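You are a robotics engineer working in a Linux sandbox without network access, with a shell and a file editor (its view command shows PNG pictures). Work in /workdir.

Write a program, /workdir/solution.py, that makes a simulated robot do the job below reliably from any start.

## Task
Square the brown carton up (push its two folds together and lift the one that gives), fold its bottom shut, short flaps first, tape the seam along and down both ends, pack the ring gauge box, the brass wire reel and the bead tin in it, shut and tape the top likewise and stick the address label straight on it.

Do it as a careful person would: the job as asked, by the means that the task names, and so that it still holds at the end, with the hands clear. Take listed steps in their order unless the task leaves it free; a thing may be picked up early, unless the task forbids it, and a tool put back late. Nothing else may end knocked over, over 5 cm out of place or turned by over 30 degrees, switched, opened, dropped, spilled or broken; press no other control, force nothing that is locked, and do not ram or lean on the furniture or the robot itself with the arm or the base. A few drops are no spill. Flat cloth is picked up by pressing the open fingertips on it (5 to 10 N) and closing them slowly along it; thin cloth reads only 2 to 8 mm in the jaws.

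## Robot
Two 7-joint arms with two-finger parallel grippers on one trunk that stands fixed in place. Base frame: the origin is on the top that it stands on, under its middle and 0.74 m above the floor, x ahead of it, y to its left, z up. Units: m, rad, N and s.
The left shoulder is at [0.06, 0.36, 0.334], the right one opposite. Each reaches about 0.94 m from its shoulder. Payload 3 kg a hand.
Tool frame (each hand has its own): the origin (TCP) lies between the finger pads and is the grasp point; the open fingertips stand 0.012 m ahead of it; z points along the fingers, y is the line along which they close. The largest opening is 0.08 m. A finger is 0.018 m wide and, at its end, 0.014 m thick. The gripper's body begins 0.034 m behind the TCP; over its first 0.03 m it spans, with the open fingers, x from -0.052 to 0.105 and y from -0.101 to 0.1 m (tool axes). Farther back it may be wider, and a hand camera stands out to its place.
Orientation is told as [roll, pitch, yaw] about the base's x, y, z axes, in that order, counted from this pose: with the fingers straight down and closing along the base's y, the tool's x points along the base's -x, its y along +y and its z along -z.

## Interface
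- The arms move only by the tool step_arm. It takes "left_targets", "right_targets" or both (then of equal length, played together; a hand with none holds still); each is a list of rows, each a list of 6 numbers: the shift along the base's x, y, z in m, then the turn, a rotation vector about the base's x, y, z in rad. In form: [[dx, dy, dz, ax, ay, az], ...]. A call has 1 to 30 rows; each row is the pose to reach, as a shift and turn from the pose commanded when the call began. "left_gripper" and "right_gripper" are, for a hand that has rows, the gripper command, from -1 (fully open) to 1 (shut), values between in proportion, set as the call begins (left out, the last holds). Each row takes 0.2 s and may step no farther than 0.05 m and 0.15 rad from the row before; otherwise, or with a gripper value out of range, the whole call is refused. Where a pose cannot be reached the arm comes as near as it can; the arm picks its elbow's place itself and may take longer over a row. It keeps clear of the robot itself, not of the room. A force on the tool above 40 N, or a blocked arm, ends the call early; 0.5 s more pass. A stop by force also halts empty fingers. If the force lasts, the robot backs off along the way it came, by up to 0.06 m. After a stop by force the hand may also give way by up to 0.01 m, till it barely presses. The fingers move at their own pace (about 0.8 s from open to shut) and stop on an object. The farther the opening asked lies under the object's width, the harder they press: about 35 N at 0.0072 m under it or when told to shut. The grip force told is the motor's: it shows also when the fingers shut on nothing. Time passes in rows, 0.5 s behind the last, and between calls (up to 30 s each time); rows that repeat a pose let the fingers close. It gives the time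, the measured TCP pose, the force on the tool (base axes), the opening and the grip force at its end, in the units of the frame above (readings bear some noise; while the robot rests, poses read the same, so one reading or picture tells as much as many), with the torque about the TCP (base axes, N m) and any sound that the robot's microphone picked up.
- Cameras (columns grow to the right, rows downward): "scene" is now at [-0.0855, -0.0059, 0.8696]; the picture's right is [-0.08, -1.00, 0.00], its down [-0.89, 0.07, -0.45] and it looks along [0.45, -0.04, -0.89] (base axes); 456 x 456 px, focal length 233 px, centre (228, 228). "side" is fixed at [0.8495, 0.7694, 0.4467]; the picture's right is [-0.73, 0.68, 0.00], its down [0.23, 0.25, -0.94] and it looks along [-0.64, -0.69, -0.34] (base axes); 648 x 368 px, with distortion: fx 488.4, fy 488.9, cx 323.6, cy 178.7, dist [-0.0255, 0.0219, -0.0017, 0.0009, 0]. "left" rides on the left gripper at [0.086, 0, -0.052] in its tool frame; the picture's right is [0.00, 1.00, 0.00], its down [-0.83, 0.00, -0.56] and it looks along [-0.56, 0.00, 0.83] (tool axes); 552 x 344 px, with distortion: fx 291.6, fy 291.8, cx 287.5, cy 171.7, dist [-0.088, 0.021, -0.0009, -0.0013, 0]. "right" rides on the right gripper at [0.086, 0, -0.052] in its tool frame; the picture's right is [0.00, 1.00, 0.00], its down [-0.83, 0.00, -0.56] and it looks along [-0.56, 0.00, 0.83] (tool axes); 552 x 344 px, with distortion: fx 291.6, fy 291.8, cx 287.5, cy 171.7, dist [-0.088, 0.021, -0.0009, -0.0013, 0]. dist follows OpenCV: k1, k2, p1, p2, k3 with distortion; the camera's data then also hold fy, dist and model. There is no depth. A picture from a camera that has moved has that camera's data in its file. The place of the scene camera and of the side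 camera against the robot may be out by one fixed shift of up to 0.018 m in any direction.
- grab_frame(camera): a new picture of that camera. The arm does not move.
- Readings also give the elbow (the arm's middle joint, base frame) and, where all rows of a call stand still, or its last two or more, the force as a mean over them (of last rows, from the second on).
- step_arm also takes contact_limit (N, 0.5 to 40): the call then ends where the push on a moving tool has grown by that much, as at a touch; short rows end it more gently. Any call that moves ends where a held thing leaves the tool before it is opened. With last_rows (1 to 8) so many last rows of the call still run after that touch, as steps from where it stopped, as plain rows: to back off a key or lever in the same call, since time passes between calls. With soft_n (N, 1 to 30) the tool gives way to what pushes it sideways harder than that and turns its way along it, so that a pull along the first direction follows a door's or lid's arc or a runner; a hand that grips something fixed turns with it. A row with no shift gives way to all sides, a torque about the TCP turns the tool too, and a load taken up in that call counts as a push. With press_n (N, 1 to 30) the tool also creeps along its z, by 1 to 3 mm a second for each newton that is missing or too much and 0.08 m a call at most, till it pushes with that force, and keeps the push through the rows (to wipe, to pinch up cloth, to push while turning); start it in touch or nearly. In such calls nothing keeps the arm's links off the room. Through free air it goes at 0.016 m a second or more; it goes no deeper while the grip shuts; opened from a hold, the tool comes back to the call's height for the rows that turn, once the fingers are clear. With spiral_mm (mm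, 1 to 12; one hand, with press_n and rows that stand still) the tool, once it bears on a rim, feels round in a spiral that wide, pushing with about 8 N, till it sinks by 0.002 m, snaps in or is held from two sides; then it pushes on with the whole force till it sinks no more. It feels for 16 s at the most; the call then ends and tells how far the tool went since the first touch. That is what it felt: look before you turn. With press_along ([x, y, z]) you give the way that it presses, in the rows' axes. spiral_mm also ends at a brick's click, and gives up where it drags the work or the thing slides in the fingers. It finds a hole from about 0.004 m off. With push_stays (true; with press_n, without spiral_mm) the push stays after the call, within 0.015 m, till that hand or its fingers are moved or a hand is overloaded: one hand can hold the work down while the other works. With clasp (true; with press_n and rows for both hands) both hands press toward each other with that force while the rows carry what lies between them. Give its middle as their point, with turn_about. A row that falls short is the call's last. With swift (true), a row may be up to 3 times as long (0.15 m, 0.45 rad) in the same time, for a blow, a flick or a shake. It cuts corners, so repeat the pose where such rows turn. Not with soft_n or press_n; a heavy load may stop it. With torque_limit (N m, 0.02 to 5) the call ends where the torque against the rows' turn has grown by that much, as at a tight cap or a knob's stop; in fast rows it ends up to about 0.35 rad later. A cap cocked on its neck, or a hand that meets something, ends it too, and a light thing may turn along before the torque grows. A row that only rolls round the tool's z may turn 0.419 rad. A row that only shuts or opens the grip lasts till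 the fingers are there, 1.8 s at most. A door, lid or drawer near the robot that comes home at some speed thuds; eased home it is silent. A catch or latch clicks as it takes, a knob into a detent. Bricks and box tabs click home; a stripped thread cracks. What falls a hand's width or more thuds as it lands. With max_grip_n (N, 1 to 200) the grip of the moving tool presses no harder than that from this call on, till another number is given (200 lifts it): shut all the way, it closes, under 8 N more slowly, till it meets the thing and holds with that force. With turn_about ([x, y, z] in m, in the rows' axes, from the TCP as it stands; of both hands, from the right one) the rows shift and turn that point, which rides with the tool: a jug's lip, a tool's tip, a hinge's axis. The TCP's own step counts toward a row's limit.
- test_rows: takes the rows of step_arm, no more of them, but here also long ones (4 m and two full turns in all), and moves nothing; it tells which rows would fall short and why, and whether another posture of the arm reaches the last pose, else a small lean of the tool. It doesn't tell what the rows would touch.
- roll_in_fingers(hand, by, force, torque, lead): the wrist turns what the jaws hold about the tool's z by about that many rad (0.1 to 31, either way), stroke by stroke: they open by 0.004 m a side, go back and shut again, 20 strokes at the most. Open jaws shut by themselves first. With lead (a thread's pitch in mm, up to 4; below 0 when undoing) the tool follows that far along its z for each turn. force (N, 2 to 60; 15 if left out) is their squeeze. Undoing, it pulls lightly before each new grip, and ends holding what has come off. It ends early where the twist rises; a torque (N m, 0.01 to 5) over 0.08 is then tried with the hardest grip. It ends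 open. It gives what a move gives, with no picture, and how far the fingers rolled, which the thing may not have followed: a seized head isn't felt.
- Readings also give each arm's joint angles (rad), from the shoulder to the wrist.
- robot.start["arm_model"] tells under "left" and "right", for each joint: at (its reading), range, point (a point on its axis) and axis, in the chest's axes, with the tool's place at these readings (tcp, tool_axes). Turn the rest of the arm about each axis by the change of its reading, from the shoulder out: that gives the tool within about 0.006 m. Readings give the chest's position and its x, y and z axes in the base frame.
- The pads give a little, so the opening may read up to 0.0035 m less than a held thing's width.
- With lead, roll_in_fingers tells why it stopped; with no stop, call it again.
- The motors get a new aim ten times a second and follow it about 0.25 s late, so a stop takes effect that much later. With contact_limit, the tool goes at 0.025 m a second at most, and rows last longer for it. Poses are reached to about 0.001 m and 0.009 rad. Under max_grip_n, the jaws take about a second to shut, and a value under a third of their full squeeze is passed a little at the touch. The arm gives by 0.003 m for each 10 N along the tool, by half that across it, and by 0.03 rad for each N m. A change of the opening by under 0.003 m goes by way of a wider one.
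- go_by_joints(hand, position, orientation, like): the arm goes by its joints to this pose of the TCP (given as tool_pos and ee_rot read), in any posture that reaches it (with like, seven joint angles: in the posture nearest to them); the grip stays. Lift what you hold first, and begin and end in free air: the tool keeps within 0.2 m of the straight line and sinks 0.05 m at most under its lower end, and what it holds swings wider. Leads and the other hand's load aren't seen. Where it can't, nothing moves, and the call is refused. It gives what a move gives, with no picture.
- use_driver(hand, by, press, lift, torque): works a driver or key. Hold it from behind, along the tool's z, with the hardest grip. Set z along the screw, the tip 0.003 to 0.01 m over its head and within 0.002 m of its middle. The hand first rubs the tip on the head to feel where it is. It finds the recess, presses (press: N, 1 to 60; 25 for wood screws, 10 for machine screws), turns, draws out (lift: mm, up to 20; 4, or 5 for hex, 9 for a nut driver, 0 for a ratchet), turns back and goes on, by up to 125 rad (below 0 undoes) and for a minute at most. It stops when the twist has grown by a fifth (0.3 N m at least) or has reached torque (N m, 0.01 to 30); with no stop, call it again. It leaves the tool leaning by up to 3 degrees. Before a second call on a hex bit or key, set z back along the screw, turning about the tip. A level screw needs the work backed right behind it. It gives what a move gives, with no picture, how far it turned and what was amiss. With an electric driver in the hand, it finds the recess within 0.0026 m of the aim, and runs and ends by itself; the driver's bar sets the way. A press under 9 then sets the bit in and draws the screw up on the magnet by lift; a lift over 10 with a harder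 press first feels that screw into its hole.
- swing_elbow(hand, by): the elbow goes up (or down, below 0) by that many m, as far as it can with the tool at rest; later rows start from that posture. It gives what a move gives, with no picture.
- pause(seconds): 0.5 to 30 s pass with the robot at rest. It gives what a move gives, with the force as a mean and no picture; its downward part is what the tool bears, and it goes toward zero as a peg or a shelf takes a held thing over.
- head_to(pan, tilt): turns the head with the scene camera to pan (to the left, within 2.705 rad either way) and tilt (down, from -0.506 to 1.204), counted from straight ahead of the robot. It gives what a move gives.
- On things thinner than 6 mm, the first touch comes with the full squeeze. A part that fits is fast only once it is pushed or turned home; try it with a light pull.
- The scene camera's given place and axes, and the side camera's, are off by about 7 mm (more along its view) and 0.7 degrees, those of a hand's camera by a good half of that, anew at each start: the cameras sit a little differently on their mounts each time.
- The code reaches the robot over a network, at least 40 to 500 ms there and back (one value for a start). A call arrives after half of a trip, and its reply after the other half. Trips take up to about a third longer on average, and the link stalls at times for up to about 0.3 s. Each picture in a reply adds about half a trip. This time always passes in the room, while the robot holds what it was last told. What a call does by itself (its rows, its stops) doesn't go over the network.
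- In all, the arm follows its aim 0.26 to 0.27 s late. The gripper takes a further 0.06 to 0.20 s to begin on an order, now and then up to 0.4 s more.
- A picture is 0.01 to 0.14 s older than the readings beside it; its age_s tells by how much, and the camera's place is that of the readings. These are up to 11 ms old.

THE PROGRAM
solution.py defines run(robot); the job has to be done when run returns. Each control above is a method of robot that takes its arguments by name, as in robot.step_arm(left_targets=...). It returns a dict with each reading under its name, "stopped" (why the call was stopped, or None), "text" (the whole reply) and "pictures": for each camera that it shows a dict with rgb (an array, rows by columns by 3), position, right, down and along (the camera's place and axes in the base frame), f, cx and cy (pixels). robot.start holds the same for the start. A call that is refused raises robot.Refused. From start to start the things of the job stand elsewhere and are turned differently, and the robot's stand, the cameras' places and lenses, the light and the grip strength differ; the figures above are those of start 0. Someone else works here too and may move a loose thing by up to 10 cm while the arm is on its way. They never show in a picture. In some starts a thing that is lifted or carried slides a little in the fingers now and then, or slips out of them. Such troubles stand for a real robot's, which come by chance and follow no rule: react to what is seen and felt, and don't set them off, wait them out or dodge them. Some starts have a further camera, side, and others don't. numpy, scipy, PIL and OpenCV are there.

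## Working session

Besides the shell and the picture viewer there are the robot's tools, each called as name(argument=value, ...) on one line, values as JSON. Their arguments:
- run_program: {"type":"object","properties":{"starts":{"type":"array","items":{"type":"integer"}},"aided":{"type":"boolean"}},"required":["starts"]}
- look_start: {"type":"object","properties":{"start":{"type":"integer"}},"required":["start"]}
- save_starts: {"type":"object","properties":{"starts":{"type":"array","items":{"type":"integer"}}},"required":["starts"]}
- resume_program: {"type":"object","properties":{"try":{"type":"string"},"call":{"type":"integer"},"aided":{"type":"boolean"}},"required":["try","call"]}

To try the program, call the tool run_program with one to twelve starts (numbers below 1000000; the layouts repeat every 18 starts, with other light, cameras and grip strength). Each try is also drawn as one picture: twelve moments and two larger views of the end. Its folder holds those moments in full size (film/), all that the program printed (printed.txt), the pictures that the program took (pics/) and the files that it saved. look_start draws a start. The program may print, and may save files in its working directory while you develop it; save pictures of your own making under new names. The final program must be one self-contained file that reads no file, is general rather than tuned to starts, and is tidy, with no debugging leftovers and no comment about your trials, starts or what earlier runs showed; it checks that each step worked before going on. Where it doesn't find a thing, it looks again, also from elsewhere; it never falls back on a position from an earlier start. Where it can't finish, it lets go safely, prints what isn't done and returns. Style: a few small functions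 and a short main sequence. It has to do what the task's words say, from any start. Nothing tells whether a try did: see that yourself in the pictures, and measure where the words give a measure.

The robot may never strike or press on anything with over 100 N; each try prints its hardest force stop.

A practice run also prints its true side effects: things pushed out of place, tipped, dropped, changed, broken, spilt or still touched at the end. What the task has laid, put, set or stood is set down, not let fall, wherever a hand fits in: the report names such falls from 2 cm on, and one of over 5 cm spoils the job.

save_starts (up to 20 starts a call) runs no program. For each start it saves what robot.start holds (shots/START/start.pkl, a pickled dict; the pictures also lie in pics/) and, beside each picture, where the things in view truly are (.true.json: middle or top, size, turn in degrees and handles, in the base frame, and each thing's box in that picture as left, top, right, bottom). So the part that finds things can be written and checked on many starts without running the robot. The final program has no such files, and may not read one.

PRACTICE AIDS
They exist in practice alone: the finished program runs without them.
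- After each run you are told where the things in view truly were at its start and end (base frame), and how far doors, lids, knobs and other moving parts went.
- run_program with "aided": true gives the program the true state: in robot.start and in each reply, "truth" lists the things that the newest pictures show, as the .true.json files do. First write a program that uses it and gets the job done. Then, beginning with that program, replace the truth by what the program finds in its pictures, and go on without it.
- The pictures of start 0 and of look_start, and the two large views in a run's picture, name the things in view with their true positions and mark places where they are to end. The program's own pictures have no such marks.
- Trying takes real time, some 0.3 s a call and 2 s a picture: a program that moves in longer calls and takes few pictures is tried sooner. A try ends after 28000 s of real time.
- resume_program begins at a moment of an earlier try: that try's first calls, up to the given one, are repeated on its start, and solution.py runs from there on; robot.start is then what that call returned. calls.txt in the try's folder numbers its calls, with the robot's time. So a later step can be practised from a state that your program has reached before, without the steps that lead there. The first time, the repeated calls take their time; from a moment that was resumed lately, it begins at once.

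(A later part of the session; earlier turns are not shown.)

```bash
cd /workdir; cat src/10_core.py src/20_sight.py
```

```text
"""Squares a flat carton up, shuts and tapes its bottom, packs it, shuts and tapes its top and labels it.

Poses are 4 x 4 matrices in the base frame; lengths are in m and angles in degrees.
"""
from collections import namedtuple

import cv2
import numpy as np
from scipy.spatial.transform import Rotation

LONG, WIDE, WALL, FLAP, CARD, TAPE = 0.21, 0.15, 0.101, 0.075, 0.004, 0.048
FLAP_TIP = WALL / 2 + FLAP
UPSIDE_DOWN, UPRIGHT = FLAP + WALL + 0.001, CARD + WALL
SPLAY = -76
X, Y, Z = np.eye(3)
DOWN = np.diag([-1.0, 1.0, -1.0, 1.0])
SIDE = {'left': 1, 'right': -1}
SHOULDER = {'left': np.array([0.06, 0.36, 0.334]), 'right': np.array([0.06, -0.36, 0.334])}
ITEMS = {'ring gauge box': (0.085, 0.045, 0.03), 'bead tin': (0.047, 0.047, 0.028), 'brass wire reel': (0.05, 0.05, 0.026)}
OPEN = 0.08
PARK_JOINTS = [-0.06, -0.38, 0.06, 2.48, 0.02, 1.05, -0.02]

# The standing carton: the height of its upper creases, and how far its front, back and short flaps are folded in.
Carton = namedtuple('Carton', 'rim front back short taped', defaults=[False])


class Trouble(Exception):
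    """A step did not work."""


def require(condition, message):
    if not condition:
        raise Trouble(message)


# ---------------------------------------------------------------- geometry

def sin(angle):
    return np.sin(np.radians(angle))


def cos(angle):
    return np.cos(np.radians(angle))


def at(x=0.0, y=0.0, z=0.0):
    pose = np.eye(4)
    pose[:3, 3] = x, y, z
    return pose


def spin(vector):
    """The turn by a rotation vector given in degrees."""
    pose = np.eye(4)
    pose[:3, :3] = Rotation.from_rotvec(np.radians(vector)).as_matrix()
    return pose


def rx(angle):
    return spin(angle * X)


def ry(angle):
    return spin(angle * Y)


def rz(angle):
    return spin(angle * Z)


def inv(pose):
    return np.linalg.inv(pose)


def place(pose):
    return pose[:3, 3]


def heading(pose):
    return np.degrees(np.arctan2(pose[1, 0], pose[0, 0]))


def apart(a, b):
    """Distance and angle between two poses."""
    turn = Rotation.from_matrix(a[:3, :3].T @ b[:3, :3]).magnitude()
    return np.linalg.norm(place(a) - place(b)), np.degrees(turn)


def tool(x=0.0, y=0.0, z=0.0, roll=0, pitch=0, yaw=0):
    """Fingers down, twisted by yaw, then leaned with the wrist toward +x (pitch) and toward -y (roll)."""
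    return at(x, y, z) @ rx(roll) @ ry(pitch) @ rz(yaw) @ DOWN


def raised(pose, height):
    return at(z=height) @ pose


def backed(pose, distance):
    return pose @ at(z=-distance)


def touching(point, normal, turn, opening=0.0):
    """The tool pose, turned as given, whose fingertips touch a plane at that point."""
    side = np.clip(-6 * turn[:3, :3].T @ normal, -1, 1)
    return at(*point) @ turn @ at(-0.009 * side[0], -(0.014 + opening / 2) * side[1], -0.012)


def unwound(hand, pose):
    """Place, lean and twist of a tool pose; the twist is counted within the range of that hand's wrist."""
    axis = np.cross(-Z, pose[:3, 2])
    lean = axis / max(np.linalg.norm(axis), 1e-9) * np.degrees(np.arccos(np.clip(-pose[2, 2], -1, 1)))
    middle = -70 * SIDE[hand]
    twist = (heading(spin(-lean) @ pose @ DOWN) - middle + 180) % 360 - 180 + middle
    return np.r_[place(pose), lean, twist]


def wound(vector):
    return at(*vector[:3]) @ spin(vector[3:6]) @ rz(vector[6]) @ DOWN


# ---------------------------------------------------------------- the robot

class Rig:
    """The robot, moved by absolute poses."""

    def __init__(self, robot):
        self.robot = robot
        self.state = robot.start
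        self.correction = dict.fromkeys(SIDE, np.eye(4))
        self.things = {}
        self.held = {}
        self.taken = {}
        self.packed = set()

    def call(self, control, **arguments):
        self.state = getattr(self.robot, control)(**arguments)

    def pose(self, hand):
        turn = Rotation.from_euler('xyz', self.state[hand + '_ee_rot']).as_rotvec()
        return at(*self.state[hand + '_tool_pos']) @ spin(np.degrees(turn)) @ DOWN

    def force(self, hand):
        return np.array(self.state[hand + '_contact_force'])

    def opening(self, hand):
        return self.state[hand + '_opening']

    def aim(self, hand):
        """The commanded pose: the measured one without what the arm gives under its load."""
        pose, force = self.pose(hand), self.force(hand)
        give = 0.00015 * (force + pose[:3, 2] * (force @ pose[:3, 2]))
        return at(*(place(pose) - give)) @ spin(-1.7 * np.array(self.state[hand + '_torque'])) @ at(*-place(pose)) @ pose

    def rows(self, paths, step, swing):
        """One call's rows toward the waypoints; those that it reaches are taken off the paths."""
        start = {hand: self.aim(hand) for hand in paths}
        last = {hand: unwound(hand, start[hand]) for hand in paths}
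        rows = {hand: [] for hand in paths}
        count = 0
        while all(paths.values()):
            way = {hand: 0 * last[hand] if path[0] is None else unwound(hand, path[0]) - last[hand]
                   for hand, path in paths.items()}
            parts = 1 + int(max(max(np.linalg.norm(w[:3]) / step, (np.linalg.norm(w[3:6]) + abs(w[6])) / swing)
                                for w in way.values()))
            for _ in range(parts):
                ahead = {hand: wound(last[hand] + way[hand] / parts) for hand in paths}
                if count == 30 or any(apart(ahead[hand], start[hand])[1] > 160 for hand in paths):
                    return rows, last
                count += 1
                for hand in paths:
                    last[hand] = last[hand] + way[hand] / parts
                    turn = Rotation.from_matrix(ahead[hand][:3, :3] @ start[hand][:3, :3].T).as_rotvec()
                    rows[hand].append(np.r_[place(ahead[hand]) - place(start[hand]), turn].tolist())
            for path in paths.values():
                path.pop(0)
        return rows, last

    def move(self, left=None, right=None, grip=None, step=0.04, swing=7.5, **options):
        """Moves the hands through their waypoints (None holds still for a row); False if a touch ended it."""
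        paths = {hand: list(path) for hand, path in (('left', left), ('right', right)) if path is not None}
        longest = max(map(len, paths.values()))
        for path in paths.values():
            path += [None] * (longest - len(path))
        if grip is not None:
            openings = grip if isinstance(grip, dict) else dict.fromkeys(paths, grip)
            options.update({hand + '_gripper': 1 - 2 * opening / OPEN for hand, opening in openings.items()})
        while all(paths.values()):
            rows, ends = self.rows(paths, step, swing)
            self.call('step_arm', **{hand + '_targets': rows[hand] for hand in rows}, **options)
            if self.state['stopped']:
                for hand in paths:
                    if 'left the tool' in self.state['stopped'] and f'{hand} hand' in self.state['stopped']:
                        self.held.pop(hand, None)
                require('as was asked' in self.state['stopped'], 'a move was ' + self.state['stopped'])
                return False
            for hand in paths:
                distance, angle = apart(self.pose(hand), wound(ends[hand]))
                require('press_n' in options or (distance < 0.012 and angle < 5), f'the {hand} hand fell short')
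        return True

    def go(self, hand, *path, **options):
        return self.move(**{hand: path}, **options)

    def grip(self, hand, opening, **options):
        self.go(hand, *[None] * 5, grip=opening, **options)
        return self.opening(hand)

    def press(self, hand, force):
        """Presses down, and keeps pressing until that hand is moved."""
        height = self.pose(hand)[2, 3]
        self.go(hand, *[None] * 8, press_n=force, press_along=[0, 0, -1], push_stays=True)
        require(self.pose(hand)[2, 3] > height - 0.025, f'the {hand} hand finds nothing to press on')

    def posture(self, hand, pose, joints):
        """Goes to a pose nearby in the arm's posture nearest to these joint angles, in stages if need be."""
        angles = Rotation.from_matrix((pose @ DOWN)[:3, :3]).as_euler('xyz')
        start = np.array(self.state[hand + '_joint angles'])
        for part in (1, 0.3, 0.5, 0.75, 1):
            try:
                self.call('go_by_joints', hand=hand, position=place(pose).tolist(), orientation=angles.tolist(),
                          like=(start + part * (joints - start)).tolist())
            except self.robot.Refused:
                continue
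            if part == 1:
                return
        self.go(hand, pose)

    def park(self, *hands):
        poses = {hand: tool(0.48, 0.36 * SIDE[hand], 0.33) for hand in hands}
        self.move(**{hand: [pose] for hand, pose in poses.items()}, grip=OPEN)
        for hand in hands:
            if np.abs(np.subtract(self.state[hand + '_joint angles'], PARK_JOINTS)).max() > 0.25:
                self.posture(hand, poses[hand], PARK_JOINTS)

    def view(self, hand):
        return View(self.robot.grab_frame(camera=hand)['pictures'][hand], self.correction[hand])


# ---------------------------------------------------------------- sight
# A thing is found by laying a model of its edges and colours over the pictures of the hand cameras.

CAMERA = at(0.086, 0, -0.052) @ ry(-34.2) @ rz(90)

# Ranges of log(red / green), log(green / blue) and log(green), counted from the table's colour.
COLOURS = {
    'wood': ((-0.06, 0.05), (-0.06, 0.2), (-0.45, 0.3)),
    'card': ((0.015, 0.22), (-0.18, 0.2), (-1.8, -0.15)),
    'tape': ((0.12, 0.6), (0.06, 1.2), (-1.5, 0.1)),
    'red': ((0.5, 3), (-0.7, -0.1), (-3, 0)),
    'teal': ((-3, -0.3), (-0.65, -0.3), (-1.5, 0.5)),
    'yellow': ((-0.1, 0.15), (0.15, 2), (-0.6, 0.5)),
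    'cream': ((-0.16, 0), (-0.32, 0.05), (-0.6, 0.4)),
    'white': ((-0.25, -0.05), (-0.6, -0.3), (-0.1, 1)),
    'grey': ((-0.28, -0.08), (-0.6, -0.3), (-0.75, -0.1)),
    'dark': ((-0.4, -0.03), (-0.8, -0.25), (-4, -0.55)),
}


def viewpoint(target, distance, roll=0, pitch=0, yaw=0):
    """The tool pose whose camera looks at the target from that far, leaned and twisted as in tool()."""
    return tool(*target, roll, pitch, yaw) @ at(z=-distance) @ rz(90) @ inv(CAMERA)


class View:
    """An undistorted picture, with its camera's pose, its colours and its edges."""

    def __init__(self, picture, correction):
        self.pose = np.eye(4)
        self.pose[:3] = np.column_stack([picture[key] for key in ('right', 'down', 'along', 'position')])
        self.pose = self.pose @ correction
        self.lens = np.array([[picture['f'], 0, picture['cx']], [0, picture.get('fy', picture['f']), picture['cy']], [0, 0, 1]])
        rgb = cv2.undistort(picture['rgb'], self.lens, np.array(picture.get('dist', [0.0] * 5)))
        rgb = cv2.GaussianBlur(rgb.astype(np.float32), (0, 0), 0.8)
        tone = np.log(rgb + 6) @ np.float32([[1, 0, 0], [-1, 1, 1], [0, -1, 0]])
        warm = tone[(cv2.inRange(tone, (0, 0.33, 0), (0.3, 0.85, 9)) > 0) & (rgb[..., 0] < 245)]
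        require(len(warm) > 500, 'the table is not in the picture')
        wooden = warm @ [-1, 1, 0.5]
        table = np.median(warm[wooden > np.percentile(wooden, 60)], axis=0)
        self.tone = tone - table
        mixed = rgb @ np.float32([[2, 0, 0], [-2, 2, 1], [0, -2, 0]]) / np.exp(table[2])
        slope = cv2.Sobel(mixed, -1, 1, 0) + 1j * cv2.Sobel(mixed, -1, 0, 1)
        size = np.sqrt((np.abs(slope) ** 2).sum(axis=2)) + 1e-6
        twice = (slope ** 2).sum(axis=2) / size / (1.4 * cv2.GaussianBlur(size, (0, 0), 2.5) + 0.2)
        self.maps = {('edges', 0): np.dstack([twice.real, twice.imag]).astype(np.float32)}

    def map(self, name, blur):
        if (name, 0) not in self.maps:
            low, high = np.float32(COLOURS[name]).T
            inside = np.minimum(self.tone - low, high - self.tone) / np.float32([0.04, 0.08, 0.2])
            self.maps[name, 0] = np.clip(0.5 + inside, 0, 1).prod(axis=2)
        if (name, blur) not in self.maps:
            self.maps[name, blur] = cv2.GaussianBlur(self.maps[name, 0], (0, 0), blur)
        return self.maps[name, blur]

    def pixels(self, poses, points):
        seen = np.float32(self.lens @ inv(self.pose)[:3] @ poses) @ np.float32(np.c_[points, np.ones(len(points))].T)
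        depth = np.maximum(seen[:, 2], 0.01)
        return seen[:, 0] / depth, seen[:, 1] / depth

    def tones(self, pose, points):
        return cv2.remap(self.tone, *self.pixels(pose[None], np.array(points)), cv2.INTER_LINEAR)[0]

    def match(self, poses, part, blur):
        """For each pose, how much of a model's part the picture shows, from 0 to 1."""
        name, _, points = part
        u, v = self.pixels(poses, points[:, :3])
        found = cv2.remap(self.map(name, blur), u, v, cv2.INTER_LINEAR)
        if name == 'edges':
            du, dv = np.subtract(self.pixels(poses, points[:, :3] + 0.003 * points[:, 3:]), (u, v))
            found = (found[..., 0] * (dv * dv - du * du) - found[..., 1] * 2 * du * dv) / (du * du + dv * dv + 1e-9)
        return found.mean(axis=1)


def rectangle(length, width, frame=np.eye(4)):
    return [place(frame @ at(x * length / 2, y * width / 2)) for x, y in ((1, 1), (-1, 1), (-1, -1), (1, -1), (1, 1))]


def circle(radius, frame=np.eye(4)):
    return [place(frame @ rz(angle) @ at(radius)) for angle in range(0, 361, 15)]


def edges(*lines, spacing=0.012, weight=1.5):
    """The part of a model that is made of edges along these polylines."""
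    points = []
    for start, end in (pair for line in lines for pair in zip(np.array(line), np.array(line)[1:])):
        length = np.linalg.norm(end - start)
        count = max(1, round(length / spacing))
        points += [np.r_[start + (end - start) * (k + 0.5) / count, (end - start) / length] for k in range(count)]
    return 'edges', weight, np.array(points)


def patch(colour, *outlines, sizes=(0.3, 0.6, 0.85), weight=1.0):
    """The part of a model that has this colour: its outlines, shrunk or grown to these sizes."""
    rings = [np.mean(line[1:], axis=0) * (1 - size) + size * np.array(line) for line in outlines for size in sizes]
    around = sum(np.linalg.norm(np.diff(ring, axis=0), axis=1).sum() for ring in rings)
    return colour, weight, edges(*rings, spacing=around / 80)[2]


def fit(views, model, guess, reach, tries=20000):
    """The pose within reach (x, y, z, turn, shear) of the guess that suits the views best, and how well (up to 1)."""
    def poses(steps):
        x, y, z, turn, shear = steps.T
        none = 0 * x
        moves = [[cos(turn + shear), -sin(turn), none, x], [sin(turn + shear), cos(turn), none, y],
                 [none, none, none + 1, z], [none, none, none, none + 1]]
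        return guess @ middle @ np.moveaxis(moves, 2, 0) @ inv(middle)

    points = np.vstack([part[2][:, :3] for part in model])
    middle, radius = at(*points.mean(axis=0)), np.hypot(*points.std(axis=0)[:2])
    pixel = np.linalg.norm(place(guess @ middle) - place(views[0].pose)) / views[0].lens[0, 0]
    stride = pixel * np.array([1, 1, 1, 57 / radius, 57 / radius])
    random, reach = np.random.default_rng(0), np.array(reach)
    steps = random.uniform(-1, 1, (tries, 5)) * reach
    for blur, kept in zip(np.geomspace(min(9, radius / pixel / 4), 0.7, 11), (200, 150, 100, 70, 50, 30, 20, 10, 5, 3, 1)):
        trial = poses(steps)
        scores = sum(part[1] * view.match(trial, part, round(blur, 1)) for part in model for view in views)
        best = steps[np.argsort(-scores)[:kept]]
        noise = random.normal(size=(800, 5)) * random.uniform(0.1, 1, (800, 1)) * stride * blur ** 1.3
        steps = np.clip(np.r_[best, best[random.integers(kept, size=800)] + noise], -reach, reach)
    return poses(best)[0], scores.max() / len(views) / sum(max(part[1], 0) for part in model)
```

```bash
cd /workdir; cat src/25_things.py src/30_square.py
```

```text
def finger_model():
    """The dark pads of the open fingers, in the camera's frame."""
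    pad = [(0, 0.0375, 0.0066), (0.009, 0.0387, 0.0093), (0.009, 0.0492, 0.0095), (0.009, 0.0493, -0.0055),
           (-0.009, 0.0486, -0.0054), (-0.009, 0.0404, -0.0052)]
    pads = [[place(inv(CAMERA) @ at(x, side * y, z)) for x, y, z in pad + pad[:1]] for side in (1, -1)]
    return [edges(*[line[:-1] for line in pads], spacing=0.002), patch('dark', *pads, weight=0.3), patch('white', *pads, weight=-0.3)]


def edge_model():
    def line(x):
        return [(x, -0.4, 0), (x, 0.4, 0)]
    return [edges(line(0)), ('wood', 0.5, edges(line(-0.008), line(-0.03))[2]),
            ('wood', -1, edges(line(0.008), line(0.03))[2])]


def flat_model():
    outline = rectangle(2 * FLAP_TIP, LONG + WIDE, at(0, (LONG + WIDE) / 2, 0.009))
    creases = [[(x, 0, 0.011), (x, LONG + WIDE, 0.011)] for x in (-WALL / 2, WALL / 2)]
    slots = [[(-FLAP_TIP, WIDE, 0.011), (FLAP_TIP, WIDE, 0.011)]]
    return [edges(outline), edges(*creases, *slots, weight=1), patch('card', outline, sizes=(0.3, 0.6, 0.8, 0.95))]


def standing_model(rim, front, back, short, taped):
    x, y = WIDE / 2 + CARD / 2, LONG / 2 + CARD / 2
    corners = edges(*[[(a * x, b * y, 0), (a * x, b * y, rim)] for a in (1, -1) for b in (1, -1)], weight=0.5)
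    faces = [rectangle(FLAP, LONG - CARD, rz(turn) @ at(x, 0, rim) @ ry(-90 - angle) @ at(FLAP / 2))
             for turn, angle in ((0, front), (180, back))]
    if front == back == 90:
        top, strip = at(z=rim + 0.001), TAPE * taped
        seam = [[place(top @ at(a * strip / 2, b * LONG / 2)) for b in (1, -1)] for a in (1, -1)]
        beside = [rectangle(0.045, LONG, top @ at(side * 0.051)) for side in (1, -1)]
        return [edges(rectangle(WIDE + 0.002, LONG, top)), edges(*seam, weight=1), corners, patch('card', *beside, weight=0.7)]
    if short < 80:
        faces += [rectangle(FLAP, WIDE - CARD, rz(turn) @ at(y, 0, rim - CARD) @ ry(-90 - short) @ at(FLAP / 2)) for turn in (90, -90)]
    return [edges(*[face[3:] for face in faces]), corners, patch('card', *faces, sizes=(0.5, 0.9), weight=0.7)]


def gun_model():
    roll, handle = at(0.105, -0.0534, 0.027), rectangle(0.129, 0.021, at(0.229, -0.026, 0.014))
    return [edges(circle(0.054, roll), circle(0.037, roll), handle, spacing=0.008), patch('red', circle(0.037, roll), weight=0.5),
            patch('red', handle), patch('tape', circle(0.045, roll), sizes=(1,), weight=0.5)]


def tray_model():
    outline = rectangle(0.18, 0.18)
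    return [edges(outline), patch('grey', outline, sizes=(0.75, 0.85)), patch('wood', outline, sizes=(1.2,), weight=0.3)]


def item_model(name):
    length, width, height = ITEMS[name]
    top = at(z=height / 2)
    if name == 'ring gauge box':
        outline = rectangle(length, width, top)
        return [edges(outline, spacing=0.005), patch('yellow', outline, weight=0.5), patch('grey', outline, weight=-0.7),
                patch('card', outline, weight=-0.5), patch('wood', outline, sizes=(1.25,), weight=-0.3)]
    outline = circle(width / 2, top)
    if name == 'bead tin':
        return [edges(outline), patch('teal', outline)]
    return [edges(outline, circle(0.0155, top)), patch('cream', outline, sizes=(0.45,), weight=0.5),
            patch('dark', outline, sizes=(0.85,), weight=0.5)]


def label_model(in_feeder):
    outline = rectangle(0.114, 0.076, at(z=0.002))
    feeder = rectangle(0.108, 0.118, at(-0.03))[:4]
    label = [edges(outline, spacing=0.006), patch('white', outline, sizes=(0.5, 0.93))]
    return label + [edges(feeder, weight=1), patch('dark', feeder, sizes=(0.85,), weight=0.5)] * in_feeder


# Each thing's model, and the height of its frame above the table.
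MODELS = {'flat carton': (flat_model(), 0), 'tape gun': (gun_model(), 0.029), 'address label': (label_model(True), 0.075),
          'tray': (tray_model(), 0.012), **{name: (item_model(name), 0.004 + ITEMS[name][2] / 2) for name in ITEMS}}
FOUND = 0.4


def middle_of(name):
    return at(*np.vstack([part[2][:, :2] for part in MODELS[name][0]]).mean(axis=0))


def over(target, distance, hand):
    """A viewpoint above the target, leaned where the target lies near the robot."""
    pitch = np.clip(np.degrees(np.arctan2(0.28 - target[0], distance)), 10, 35)
    return viewpoint(target, distance, pitch=pitch, roll=-10 * SIDE[hand] * (abs(target[1]) > 0.45))


def best_place(view, name):
    """Where in the whole view a thing is most likely, and how well it fits there."""
    model, height = MODELS[name]
    target = place(view.pose @ at(z=(height - view.pose[2, 3]) / view.pose[2, 2]))
    return fit([view], model, at(*target) @ inv(middle_of(name)), (0.25, 0.38, 0, 180, 0))


def search(rig, hand, name):
    """Looks for a thing from one place after another."""
    for x, y in ((0.25, 0.15), (0.1, 0.1), (0.15, 0.55), (0.45, 0.3), (0.3, -0.1)):
        rig.go(hand, over((x, y * SIDE[hand], 0), 0.45, hand))
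        pose, score = best_place(rig.view(hand), name)
        if score > FOUND + 0.05:
            rig.things[name] = pose
            return pose
    raise Trouble(f'the {name} is not to be seen')


def glance(rig, view, name, reach=0.13):
    """Brings the known place of a thing up to date; False if the view does not show it near there."""
    pose, score = fit([view], MODELS[name][0], rig.things[name], (reach, reach, 0, 700 * reach, 0))
    if score > FOUND:
        rig.things[name] = pose
    return score > FOUND


def look_at(rig, hand, name, distance):
    """Looks at a thing from above; searches for it if it is not where it was."""
    for _ in range(2):
        if name in rig.things:
            rig.go(hand, over(place(rig.things[name] @ middle_of(name)), distance, hand), grip=OPEN)
            if glance(rig, rig.view(hand), name):
                return rig.things[name]
        search(rig, hand, name)
    return rig.things[name]


def stays(rig, hand, name):
    """Whether a thing is still where it was seen, now that the hand is near; brings its place up to date."""
    before = rig.things[name]
    after, score = fit([rig.view(hand)], MODELS[name][0], before, (0.05, 0.05, 0, 25, 0), 6000)
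    if score > 0.2 and np.linalg.norm(place((after - before) @ middle_of(name))) < 0.012:
        rig.things[name] = after
    return rig.things[name] is after


def close_in(rig, hand, name, distance, way, opening):
    """Looks at a thing and goes the way toward it, again if it has been moved meanwhile; gives its place."""
    for _ in range(4):
        path = way(look_at(rig, hand, name, distance))
        rig.go(hand, *path, grip=opening)
        if stays(rig, hand, name):
            return rig.things[name]
        rig.go(hand, path[0])
    raise Trouble(f'the {name} is not where it seemed to be')


def recognise(rig, views, stages):
    """Which of these stages the standing carton is in, if any; brings its frame up to date."""
    fits = {stage: fit(views, standing_model(*stage), rig.box, (0.12, 0.12, 0, 35, 8), 6000) for stage in stages}
    stage = max(fits, key=lambda stage: fits[stage][1])
    box, score = fits[stage]
    if score > FOUND:
        rig.box = at(*place(box)) @ rz(heading(box @ rz(90)) - 90)
        return stage


def look_at_carton(rig, roll=32):
    """Looks at the standing carton from both its ends; gives which of the stages that it may have reached it is in."""
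    for distance, pitch in ((0.36, 20), (0.4, 8), (0.42, 30)):
        middle = place(rig.box) + Z * (rig.stages[-1].rim - 0.02)
        rig.move(*[[viewpoint(middle, distance, roll=2 - roll * side, pitch=pitch + 5 * side)] for side in (1, -1)], grip=OPEN)
        rig.views = {hand: rig.view(hand) for hand in SIDE}
        stage = recognise(rig, list(rig.views.values()), rig.stages)
        if stage:
            rig.stages = [stage]
            return stage
    raise Trouble('the carton does not stand as it should')


def survey(rig):
    """Sets the hand cameras right by the fingers in their pictures, and finds the things and the table's edge."""
    rig.move(*[[viewpoint((0.22, 0.27 * side, 0), 0.5, pitch=15)] for side in (1, -1)], grip=OPEN)
    for hand in SIDE:
        view = rig.view(hand)
        fingers, _ = fit([view], finger_model(), view.pose, (0.01, 0.012, 0.018, 1.2, 0), 3000)
        rig.correction[hand] = rig.correction[hand] @ inv(fingers) @ view.pose
    views = [rig.view(hand) for hand in SIDE]
    for name in ('flat carton', 'tape gun', 'address label', 'tray'):
        pose, score = max((best_place(view, name) for view in views), key=lambda found: found[1])
        if score > FOUND:
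            rig.things[name] = pose
    edge, score = fit(views, edge_model(), at(0.38), (0.2, 0, 0, 50, 0), 3000)
    require(score > 0.3, "the table's edge is not to be seen")
    settle(rig, edge)


def settle(rig, edge):
    rig.edge = edge[0, 3]
    rig.spot = at(min(0.288, rig.edge - 0.089), 0.135) @ rz(-12)


# ---------------------------------------------------------------- squaring up
# The frame of the flat carton lies on its right fold, with x toward the bottom flaps and y toward the left fold.

def drag_to_edge(rig):
    """Slides the flat carton under two fingertips until its bottom flaps stand over the table's edge; it turns only while it slides."""
    goal = at(max(rig.edge - 0.113, 0.258), 0.035) @ rz(-8)
    press = tool(0, 0.14, 0.023, yaw=90)
    for _ in range(5):
        flat = look_at(rig, 'left', 'flat carton', 0.4)
        distance, angle = apart(flat, goal)
        if distance < 0.01 and angle < 4:
            return flat
        rig.move(left=[tool(0.48, 0.4, 0.33)], right=[raised(flat @ press, 0.12), raised(flat @ press, 0.02)], grip=OPEN)
        rig.go('right', flat @ press, step=0.005)
        detour = np.clip(0.0025 * angle - distance / 2, 0, 0.04)
        halfway = at(-detour) @ wound((unwound('right', flat @ press) + unwound('right', goal @ press)) / 2)
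        rig.go('right', *[None] * 6, halfway, goal @ press, step=0.012, swing=3, press_n=16)
        rig.go('right', raised(goal @ press, 0.12), tool(0.45, -0.15, 0.3, yaw=45))
        rig.things['flat carton'] = goal
    raise Trouble('the flat carton does not slide to the edge')


def at_left_fold(flat, shear, above=0.002):
    """The left fingers against the left fold of a carton opened by that angle."""
    lever = WIDE if shear < 90 else 0.127
    across = LONG + lever * cos(shear) + CARD * sin(shear) + 0.014
    return flat @ tool(0, across, max(0.018, WIDE * sin(shear) + above), pitch=27)


def squeeze(rig, flat):
    """Pushes the two folds together and lifts the left one; gives the carton's frame as the fingers felt it."""
    stop = tool(0, -0.009, 0.0143, yaw=90)
    left, right = flat @ at(y=0.012) @ at_left_fold(at(), 0), flat @ at(y=-0.012) @ stop
    rig.move([raised(left, 0.12), raised(left, 0.015)], [raised(right, 0.12), raised(right, 0.015)], grip=0)
    rig.move([raised(left, 0.006)], [raised(right, 0.006)], step=0.004, contact_limit=8)
    rig.move([left], [right], step=0.001, contact_limit=4)
    require(max(rig.pose(hand)[2, 3] for hand in SIDE) < 0.022, 'the fingers do not come down beside the folds')
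    rig.move([None] * 12, [None], clasp=True, press_n=20)
    felt = place(inv(flat) @ (rig.pose('left') + rig.pose('right') - left - right))[1] / 2
    flat = flat @ at(y=felt)
    for shears, force in ((range(2, 15, 2), 20), (range(14, 27, 2), 10)):
        path = [at_left_fold(flat, shear, 0.011) for shear in shears]
        offset = at(*(place(rig.aim('left')) - place(path[0]))[:2])
        rig.move([offset @ pose for pose in path], [None], clasp=True, press_n=force)
    rig.move([at_left_fold(flat, shear, 0.008) for shear in range(29, 51, 3)] + [None] * 15, [flat @ stop])
    rig.go('left', *[at_left_fold(flat, shear) for shear in range(46, 17, -4)], at(y=0.008) @ at_left_fold(flat, 18, -0.007))
    return flat


def flap_grip(flat):
    """The right hand, level, at the free edge of the lower long flap."""
    return flat @ at(FLAP_TIP - 0.005, 0.13, CARD / 2) @ rz(-23) @ tool(pitch=90, yaw=90)


def open_fully(rig, flat):
    """Holds the lower flap and pushes the left fold past square, so that the walls spring back to square."""
    grip = flap_grip(flat)
    rig.go('right', flat @ tool(0, -0.02, 0.08, yaw=90), flat @ tool(0.16, -0.02, 0.15, pitch=30, yaw=90),
           raised(backed(grip, 0.04), 0.12), grip=0.014)
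    rig.posture('right', raised(backed(grip, 0.04), 0.08), [0.6, 1.3, -0.1, 1.0, 1.3, 1.9, -0.8])
    rig.go('right', backed(grip, 0.035), step=0.02)
    rig.go('right', grip, step=0.008)
    require(rig.grip('right', 0) > 0.0003, 'the lower flap is not in the fingers')
    rig.go('left', *[at_left_fold(flat, shear, min(0.002, shear / 4000 - 0.011)) for shear in range(18, 139, 4)], None)
    rig.call('pause', seconds=15)
    require(np.linalg.norm(rig.force('left')) > 3, 'the left fold does not come along')
    rig.go('left', *[at_left_fold(flat, shear) for shear in range(128, 79, -6)])
    rig.go('left', raised(at(y=0.03) @ rig.pose('left'), 0.05), tool(0.48, 0.4, 0.33))


def stand_up(rig, lying, upright, lift):
    """Turns the carton that the right hand holds by a flap from one pose to the other and sets it down."""
    held = inv(lying) @ rig.pose('right')
    start, end = lying @ held, upright @ held
    path = []
    for part in (0, 0.1, 0.2, 0.35, 0.5, 0.75, 1):
        pose = wound(unwound('right', start) * (1 - part) + unwound('right', end) * part)
        pose[2, 3] = lift(90 * part)
        path.append(pose)
    rig.go('right', *path, raised(end, 0.008), step=0.025, swing=5)
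    rig.go('right', raised(end, -0.004), step=0.002, contact_limit=3)


def square_up(rig):
    flat = squeeze(rig, drag_to_edge(rig))
    open_fully(rig, flat)
    upright = rig.spot @ at(WIDE / 2 + CARD, -LONG / 2, FLAP_TIP + 0.0015) @ ry(-90)
    stand_up(rig, flat, upright, lambda turned: 0.03 + 0.246 * sin(turned))
    rig.grip('right', 0.03)
    rig.go('right', backed(rig.pose('right'), 0.06))
    rig.park('left', 'right')
    rig.box, rig.stages = rig.spot, [Carton(UPSIDE_DOWN, 0, 0, 0)]
```

```bash
cd /workdir; cat src/40_shut.py src/50_turn.py
```

```text
# ---------------------------------------------------------------- shutting and taping
# The frame of the standing carton lies on the table under its middle, with x forward and y along the seam.

ROLLER = 0.012
ON_GUN = tool(0.182, -0.0255, 0, pitch=25)
ON_ROLLER = at(0, -0.0067) @ ON_GUN
GUN_UPRIGHT = ry(-90) @ rx(180)
GUN_CARRIED = tool(0.55, 0.5, 0.22, pitch=25, yaw=-20)
GUN_TURNED = tool(0.5, 0.45, 0.33, pitch=25, yaw=-170)


def on_flap(outward, hinge, angle, lever, turn, opening=0.0):
    """The fingertips against the outside of a flap that is folded in by that angle."""
    along, normal = Z * cos(angle) - outward * sin(angle), outward * cos(angle) + Z * sin(angle)
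    return touching(hinge + lever * along + CARD * normal, normal, turn, opening)


def fold_short_flaps(rig, box, rim):
    """Bends both short flaps in at once, past level, since they spring back."""
    def path(side):
        hinge, turn = np.array([-0.017, side * LONG / 2, rim - CARD]), tool(roll=-38 * side, pitch=23)
        arc = [on_flap(side * Y, hinge, angle, 0.035, turn) for angle in (*range(0, 126, 5), *[125] * 8, *range(115, 54, -15))]
        toward = [at(0.08, 0.04 * side, 0.06), at(0.06, 0.03 * side), at(y=0.02 * side)]
        away = [at(0.02, 0.02 * side, 0.06), at(0.08, 0.03 * side, 0.09)]
        return [box @ pose for pose in [shift @ arc[0] for shift in toward] + arc + [shift @ arc[-1] for shift in away]]
    rig.move(path(1), path(-1), grip=0)


def fold_long_flaps(rig, box, flaps):
    """Folds the front flap and the back flap down; the right hand stays on the seam."""
    def front(angle):
        pitch = np.interp(angle, [-70, 0], [70, 32])
        lever = np.interp(angle, [0, 45], [0.058, 0.052]) + 0.009 * np.clip(6 * cos(angle + pitch), -1, 1)
        return box @ on_flap(X, np.array([WIDE / 2, 0.055, rim]), angle, lever, tool(pitch=pitch, yaw=180), 0.05)

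    def back(angle):
        crosswise = tool(roll=10, pitch=np.interp(angle, [25, 86], [12, 0]), yaw=90)
        return pushed @ on_flap(-X, np.array([-WIDE / 2, -0.082, rim]), angle, 0.06, crosswise, 0.016)

    rim, first = flaps.rim, min(flaps.front, 15) - 14
    pushed = box @ at(-0.004 * (rim == UPSIDE_DOWN))
    hold, aside = box @ tool(-0.036, 0, rim + 0.006, pitch=-6), box @ tool(-0.035, -0.07, rim + 0.1, pitch=-6)
    down, up = ([raised(hold, 0.03), hold], [raised(hold, 0.03), aside]) if first < 0 else ([aside], [aside])
    rig.move([box @ tool(0.24, 0.25, rim + 0.2, pitch=25), at(0.06, 0, 0.08) @ front(first)],
             [None, raised(hold, 0.1)], grip={'left': 0.05, 'right': OPEN})
    rig.posture('left', at(0.06, 0, 0.08) @ front(first), [-0.4, 1.2, 1.1, 1.4, -0.4, 2.2, -2.3])
    rig.posture('right', raised(hold, 0.1), [1.0, 0.1, 0.2, 2.3, -0.2, 0.8, 1.6])
    rig.move([at(0.06) @ front(first), front(first)], down, step=0.012)
    rig.go('left', *[front(angle) for angle in np.arange(68, first, -4)[::-1]])
    rig.go('right', *up, step=0.025)
    rig.go('left', *[front(angle) for angle in range(72, 89, 4)])
    rig.go('right', raised(back(-22), 0.05), grip=0.016)
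    rig.posture('right', raised(back(-22), 0.05), [0.7, -0.35, 0.7, 2.6, 0.6, 0.8, -0.4])
    rig.press('left', 22)
    seam = pushed @ touching((0, -0.082, rim + CARD + 0.002), Z, tool(roll=10, yaw=90))
    rig.go('right', *[back(angle) for angle in range(-22, 87, 4)], seam, step=0.01)
    rig.press('right', 20)
    rig.go('left', at(0.03, 0.03, 0.08) @ rig.pose('left'), viewpoint(place(box) + Z * rim, 0.3, roll=-35, pitch=20, yaw=-90), grip=OPEN)
    flaps = recognise(rig, [rig.view('left')], [flaps] if flaps.taped else [Carton(rim, *angles, 90) for angles in ((90, 90), (90, 47), (47, 90))])
    require(flaps and flaps.front == flaps.back, 'the long flaps are not held down')


def take_gun(rig):
    rig.park('left')
    grip = close_in(rig, 'left', 'tape gun', 0.38, lambda gun: [at(0.08, 0, 0.12) @ gun @ ON_GUN, backed(gun @ ON_GUN, 0.06)], OPEN) @ ON_GUN
    rig.go('left', grip, step=0.015)
    require(0.012 < rig.grip('left', 0) < 0.03, 'the tape gun is not in the fingers')
    rig.held['left'] = 'tape gun'
    rig.taken.setdefault('left', grip)
    rig.go('left', at(0.01, 0, 0.02) @ grip, at(0.05, 0, 0.1) @ grip, GUN_CARRIED)


def fetch_gun(rig):
    take_gun(rig)
    rig.posture('left', GUN_CARRIED, [-1.2, 0.55, 1.1, 2.0, -0.5, 1.4, -0.3])
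    rig.go('left', GUN_TURNED)


def put_down(rig, hand):
    """Sets the held thing down where the hand took it."""
    grip = rig.taken[hand]
    rig.go(hand, at(0.05, 0, 0.1) @ grip, at(0.01, 0, 0.03) @ grip, raised(grip, 0.015))
    rig.go(hand, raised(grip, -0.008), step=0.002, contact_limit=4)
    rig.grip(hand, min(rig.opening(hand) + 0.025, OPEN))
    del rig.held[hand]
    rig.go(hand, backed(grip, 0.05), at(0.08, 0, 0.16) @ grip)


def return_gun(rig):
    if 'left' not in rig.held:
        take_gun(rig)
    else:
        rig.go('left', GUN_TURNED, GUN_CARRIED)
        rig.posture('left', GUN_CARRIED, [0, 0.3, -0.3, 1.9, 0, 1.4, -0.8])
    put_down(rig, 'left')
    rig.things['tape gun'] = rig.taken['left'] @ inv(ON_GUN)


def tape_seam(rig, box, rim):
    """Rolls the gun up the left end, along the seam and down the right end, and cuts the tape there."""
    top = rim + 0.002
    level = top + ROLLER

    def gun(y, z, lean):
        return box @ at(0, y, z) @ rx(lean) @ GUN_UPRIGHT @ ON_ROLLER

    def roller():
        return place(inv(box) @ rig.aim('left') @ inv(ON_ROLLER))[1:]

    def roll(points, toward, force=8, **options):
        along = box[:3, :3] @ toward
        rig.go('left', *[gun(*point) for point in points], step=0.005, swing=2.5, press_n=force, press_along=along.tolist(), **options)
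        return roller()

    def line(start, end):
        return np.linspace(start, end, 12)

    rig.go('left', gun(0.2, top + 0.02, -10), gun(0.175, top - 0.04, -42), gun(0.145, top - 0.058, -48))
    require(not rig.go('left', gun(0.1, top - 0.058, -48), step=0.002, contact_limit=3), 'the roller does not meet the carton')
    y, z = roller()
    near, far = y - ROLLER + 0.002, y - ROLLER - LONG - 2 * CARD
    roll([(y, z, -48)] * 12 + [(y, top - 0.002, -48)], -Y, 9)
    rig.go('left', *[gun(near + 0.013 * cos(a), top + 0.015 * sin(a), min(a / 6 - 48, -36)) for a in range(10, 111, 20)], step=0.004)
    y, z = roll([(near - 0.005, level + 0.002, -36)] * 6, -Z)
    roll(line((y, z, -36), (0.045, z, -15)), -Z, push_stays=True)
    hold_back_flap(rig, box, top)
    y, z = roller()
    y, z = roll(line((y, z, -15), (-0.03, z, 20)), -Z)
    roll(line((y, z, 20), (far + 0.003, z, 62)), -Z)
    rig.go('left', *[gun(far - 0.015 * sin(a), top + 0.013 * cos(a), 61 + a / 10) for a in range(10, 111, 20)], step=0.004)
    y, z = roller()
    y, z = roll([(y, z, 73)] * 15 + [(y, top - 0.064, 73)], Y, 9)
    roll([*line((y, z, 73), (y, z, 45)), *line((y, z, 45), (y - 0.016, z, 25))], Y, 6)
    rig.go('left', gun(-0.16, z, 25), step=0.01)
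    rig.go('left', gun(-0.17, top + 0.05, 25), at(0.12) @ gun(-0.1, top + 0.06, 10), at(0.1) @ gun(0.2, top + 0.04, 0))
    rig.go('right', raised(rig.pose('right'), 0.04), box @ tool(0.05, -0.04, rim + 0.12), box @ tool(0.2, -0.25, rim + 0.15))


def hold_back_flap(rig, box, top):
    """Takes the right hand off the seam, out of the gun's way, and holds the carton down by its back flap."""
    hold = box @ touching((-0.066, -0.032, top + 0.005), Z, tool(pitch=-26))
    rig.go('right', at(0, -0.02, 0.04) @ rig.pose('right'), box @ tool(-0.02, -0.1, top + 0.06), grip=OPEN)
    rig.posture('right', box @ tool(-0.02, -0.1, top + 0.06), [0.1, -0.5, 1.3, 2.5, 0.6, 0.9, 0.9])
    rig.go('right', box @ tool(-0.06, -0.07, top + 0.055, pitch=-14), raised(hold, 0.025), hold)
    rig.press('right', 20)


def tape_shows(view, box, rim, side):
    """Whether the view shows tape, redder than the card beside it, down that end and along that half of the seam."""
    def redness(across, stretch):
        return np.median(view.tones(box, [(x, side * y, z) for x in across for y, z in np.linspace(*stretch, 5)])[:, :2].sum(axis=1))
    down = [[(LONG / 2 + CARD, rim - depth), (LONG / 2 + CARD, rim - depth - 0.012)] for depth in (0.012, 0.024, 0.036)]
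    along = [[(y, rim), (y + 0.02, rim)] for y in (0, 0.02, 0.04, 0.06, 0.08)]
    return all(redness((-0.01, 0, 0.01), stretch) - redness((-0.05, -0.04, 0.04, 0.05), stretch) > 0.13 for stretch in down + along)


def shut_and_tape(rig):
    flaps = look_at_carton(rig)
    rim = flaps.rim
    if flaps.short == 0:
        rig.stages.append(flaps._replace(short=62))
        fold_short_flaps(rig, rig.box, rim)
        flaps = look_at_carton(rig)
        require(flaps.short > 0, 'the short flaps are not folded in')
    rig.stages += [Carton(rim, 47, 0, 85), Carton(rim, 47, 47, 85)]
    fold_long_flaps(rig, rig.box, flaps)
    rig.go('left', tool(0.5, 0.4, 0.36, pitch=20, yaw=-90), grip=OPEN)
    require(attempt(rig, fetch_gun, ['left']), 'the tape gun is not in the hand')
    rig.stages = [Carton(rim, 47, 47, 85), Carton(rim, 90, 90, 90, True)]
    tape_seam(rig, rig.box, rim)
    require(attempt(rig, return_gun, ['left']), 'the tape gun is not back in its place')
    rig.park('left', 'right')
    require(look_at_carton(rig, roll=40).taped and all(tape_shows(rig.views[hand], rig.box, rim, SIDE[hand]) for hand in SIDE),
            'the tape does not cover the seam and both ends')


def shut_bottom(rig):
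    shut_and_tape(rig)


def shut_top(rig):
    shut_and_tape(rig)


# ---------------------------------------------------------------- turning over

def lay_down(rig, box):
    """Clasps the upside-down carton by its ends and lays it on its back wall; gives its frame as it lies."""
    def hands(frame, half_span):
        return [frame @ at(0.058, side * half_span, 0.138) @ ry(110) @ tool(roll=-20 * side, yaw=-90 * side) for side in (1, -1)]

    def move(frames, half_span, **options):
        return rig.move(*zip(*[hands(frame, half_span) for frame in frames]), **options)

    lying = rig.spot @ at(rig.lying_x, 0, WIDE / 2 + CARD) @ ry(-90) @ at(z=-0.126)
    ahead = box @ at(0.1, 0, 0.04)
    move([box @ at(0.12, 0, 0.14)], 0.17, grip=0.034)
    rig.posture('left', hands(ahead, 0.15)[0], [-0.5, 1.3, 0.7, 1.6, 0.2, 2.3, -0.7])
    rig.posture('right', hands(ahead, 0.15)[1], [0.5, 1.3, 0.0, 1.2, 1.1, 2.5, -0.8])
    move([box @ at(0.06), box], 0.135, step=0.02)
    move([box], 0.126)
    rig.move([None] * 8, [None], clasp=True, press_n=10)
    half_span = np.linalg.norm(place(rig.aim('left')) - place(rig.aim('right'))) / 2
    turning = [rig.spot @ at(rig.lying_x + 0.03, 0, 0.15) @ ry(-angle) @ at(z=-0.126) for angle in (10, 30, 50, 70, 90)]
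    move([raised(box, 0.02), *turning, raised(lying, 0.009)], half_span, clasp=True, press_n=10, step=0.02, swing=5)
    move([raised(lying, 0.001)], half_span, step=0.002)
    move([lying], 0.14)
    move([at(0.08, 0, 0.11) @ lying], 0.16)
    return lying


def raise_up(rig, lying):
    """Takes the lying carton by its upper long flap and stands it on its bottom; the right hand keeps its hold."""
    grip = lying @ at(WIDE / 2 + CARD / 2, -0.05, 0.006) @ ry(90) @ rz(-10) @ tool(pitch=90, yaw=90)
    rig.go('right', raised(backed(grip, 0.05), 0.08), grip=0.03)
    rig.posture('right', raised(backed(grip, 0.05), 0.04), [0.5, 1.0, 0.1, 1.2, 0.9, 2.1, -0.85])
    rig.go('right', backed(grip, 0.04), grip, step=0.015)
    require(rig.grip('right', 0) > 0.0003, 'the upper flap is not in the fingers')
    upright = rig.spot @ at(z=UPSIDE_DOWN + CARD) @ ry(180)
    stand_up(rig, lying, upright, lambda turned: np.interp(turned, [0, 25, 60, 90], [0.18, 0.255, 0.255, 0.2]))


def splay_front_flap(rig, box):
    """Bends the front flap far out, so that a hand fits into the carton."""
    def inside(angle):
        pitch = np.interp(angle, [-120, -60, 0], [35, 10, 5])
        along, normal = Z * cos(angle) - X * sin(angle), -X * cos(angle) - Z * sin(angle)
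        return box @ touching(np.array([WIDE / 2, 0.045, UPRIGHT]) + 0.058 * along, normal, tool(pitch=pitch, yaw=180), 0.04)

    rig.press('right', 15)
    rig.go('left', at(0.08, 0.08, 0.12) @ inside(10), raised(inside(10), 0.05), grip=0.04)
    rig.go('left', *[inside(angle) for angle in range(10, -129, -6)], step=0.012)
    rig.call('pause', seconds=8)
    rig.go('left', *[inside(angle) for angle in range(-120, -49, 10)], at(0.04, 0.04, 0.1) @ inside(-50))


def turn_over(rig):
    box = rig.box
    rig.park('left', 'right')
    rig.lying_x = min(0.278, rig.edge - 0.054) - rig.spot[0, 3]
    lying = lay_down(rig, box)
    rig.park('left')
    raise_up(rig, lying)
    rig.box, rig.stages = rig.spot, [Carton(UPRIGHT, SPLAY, 0, 0)]
    splay_front_flap(rig, rig.box)
    rig.grip('right', 0.03)
    rig.go('right', backed(rig.pose('right'), 0.06))
    rig.park('left', 'right')
```

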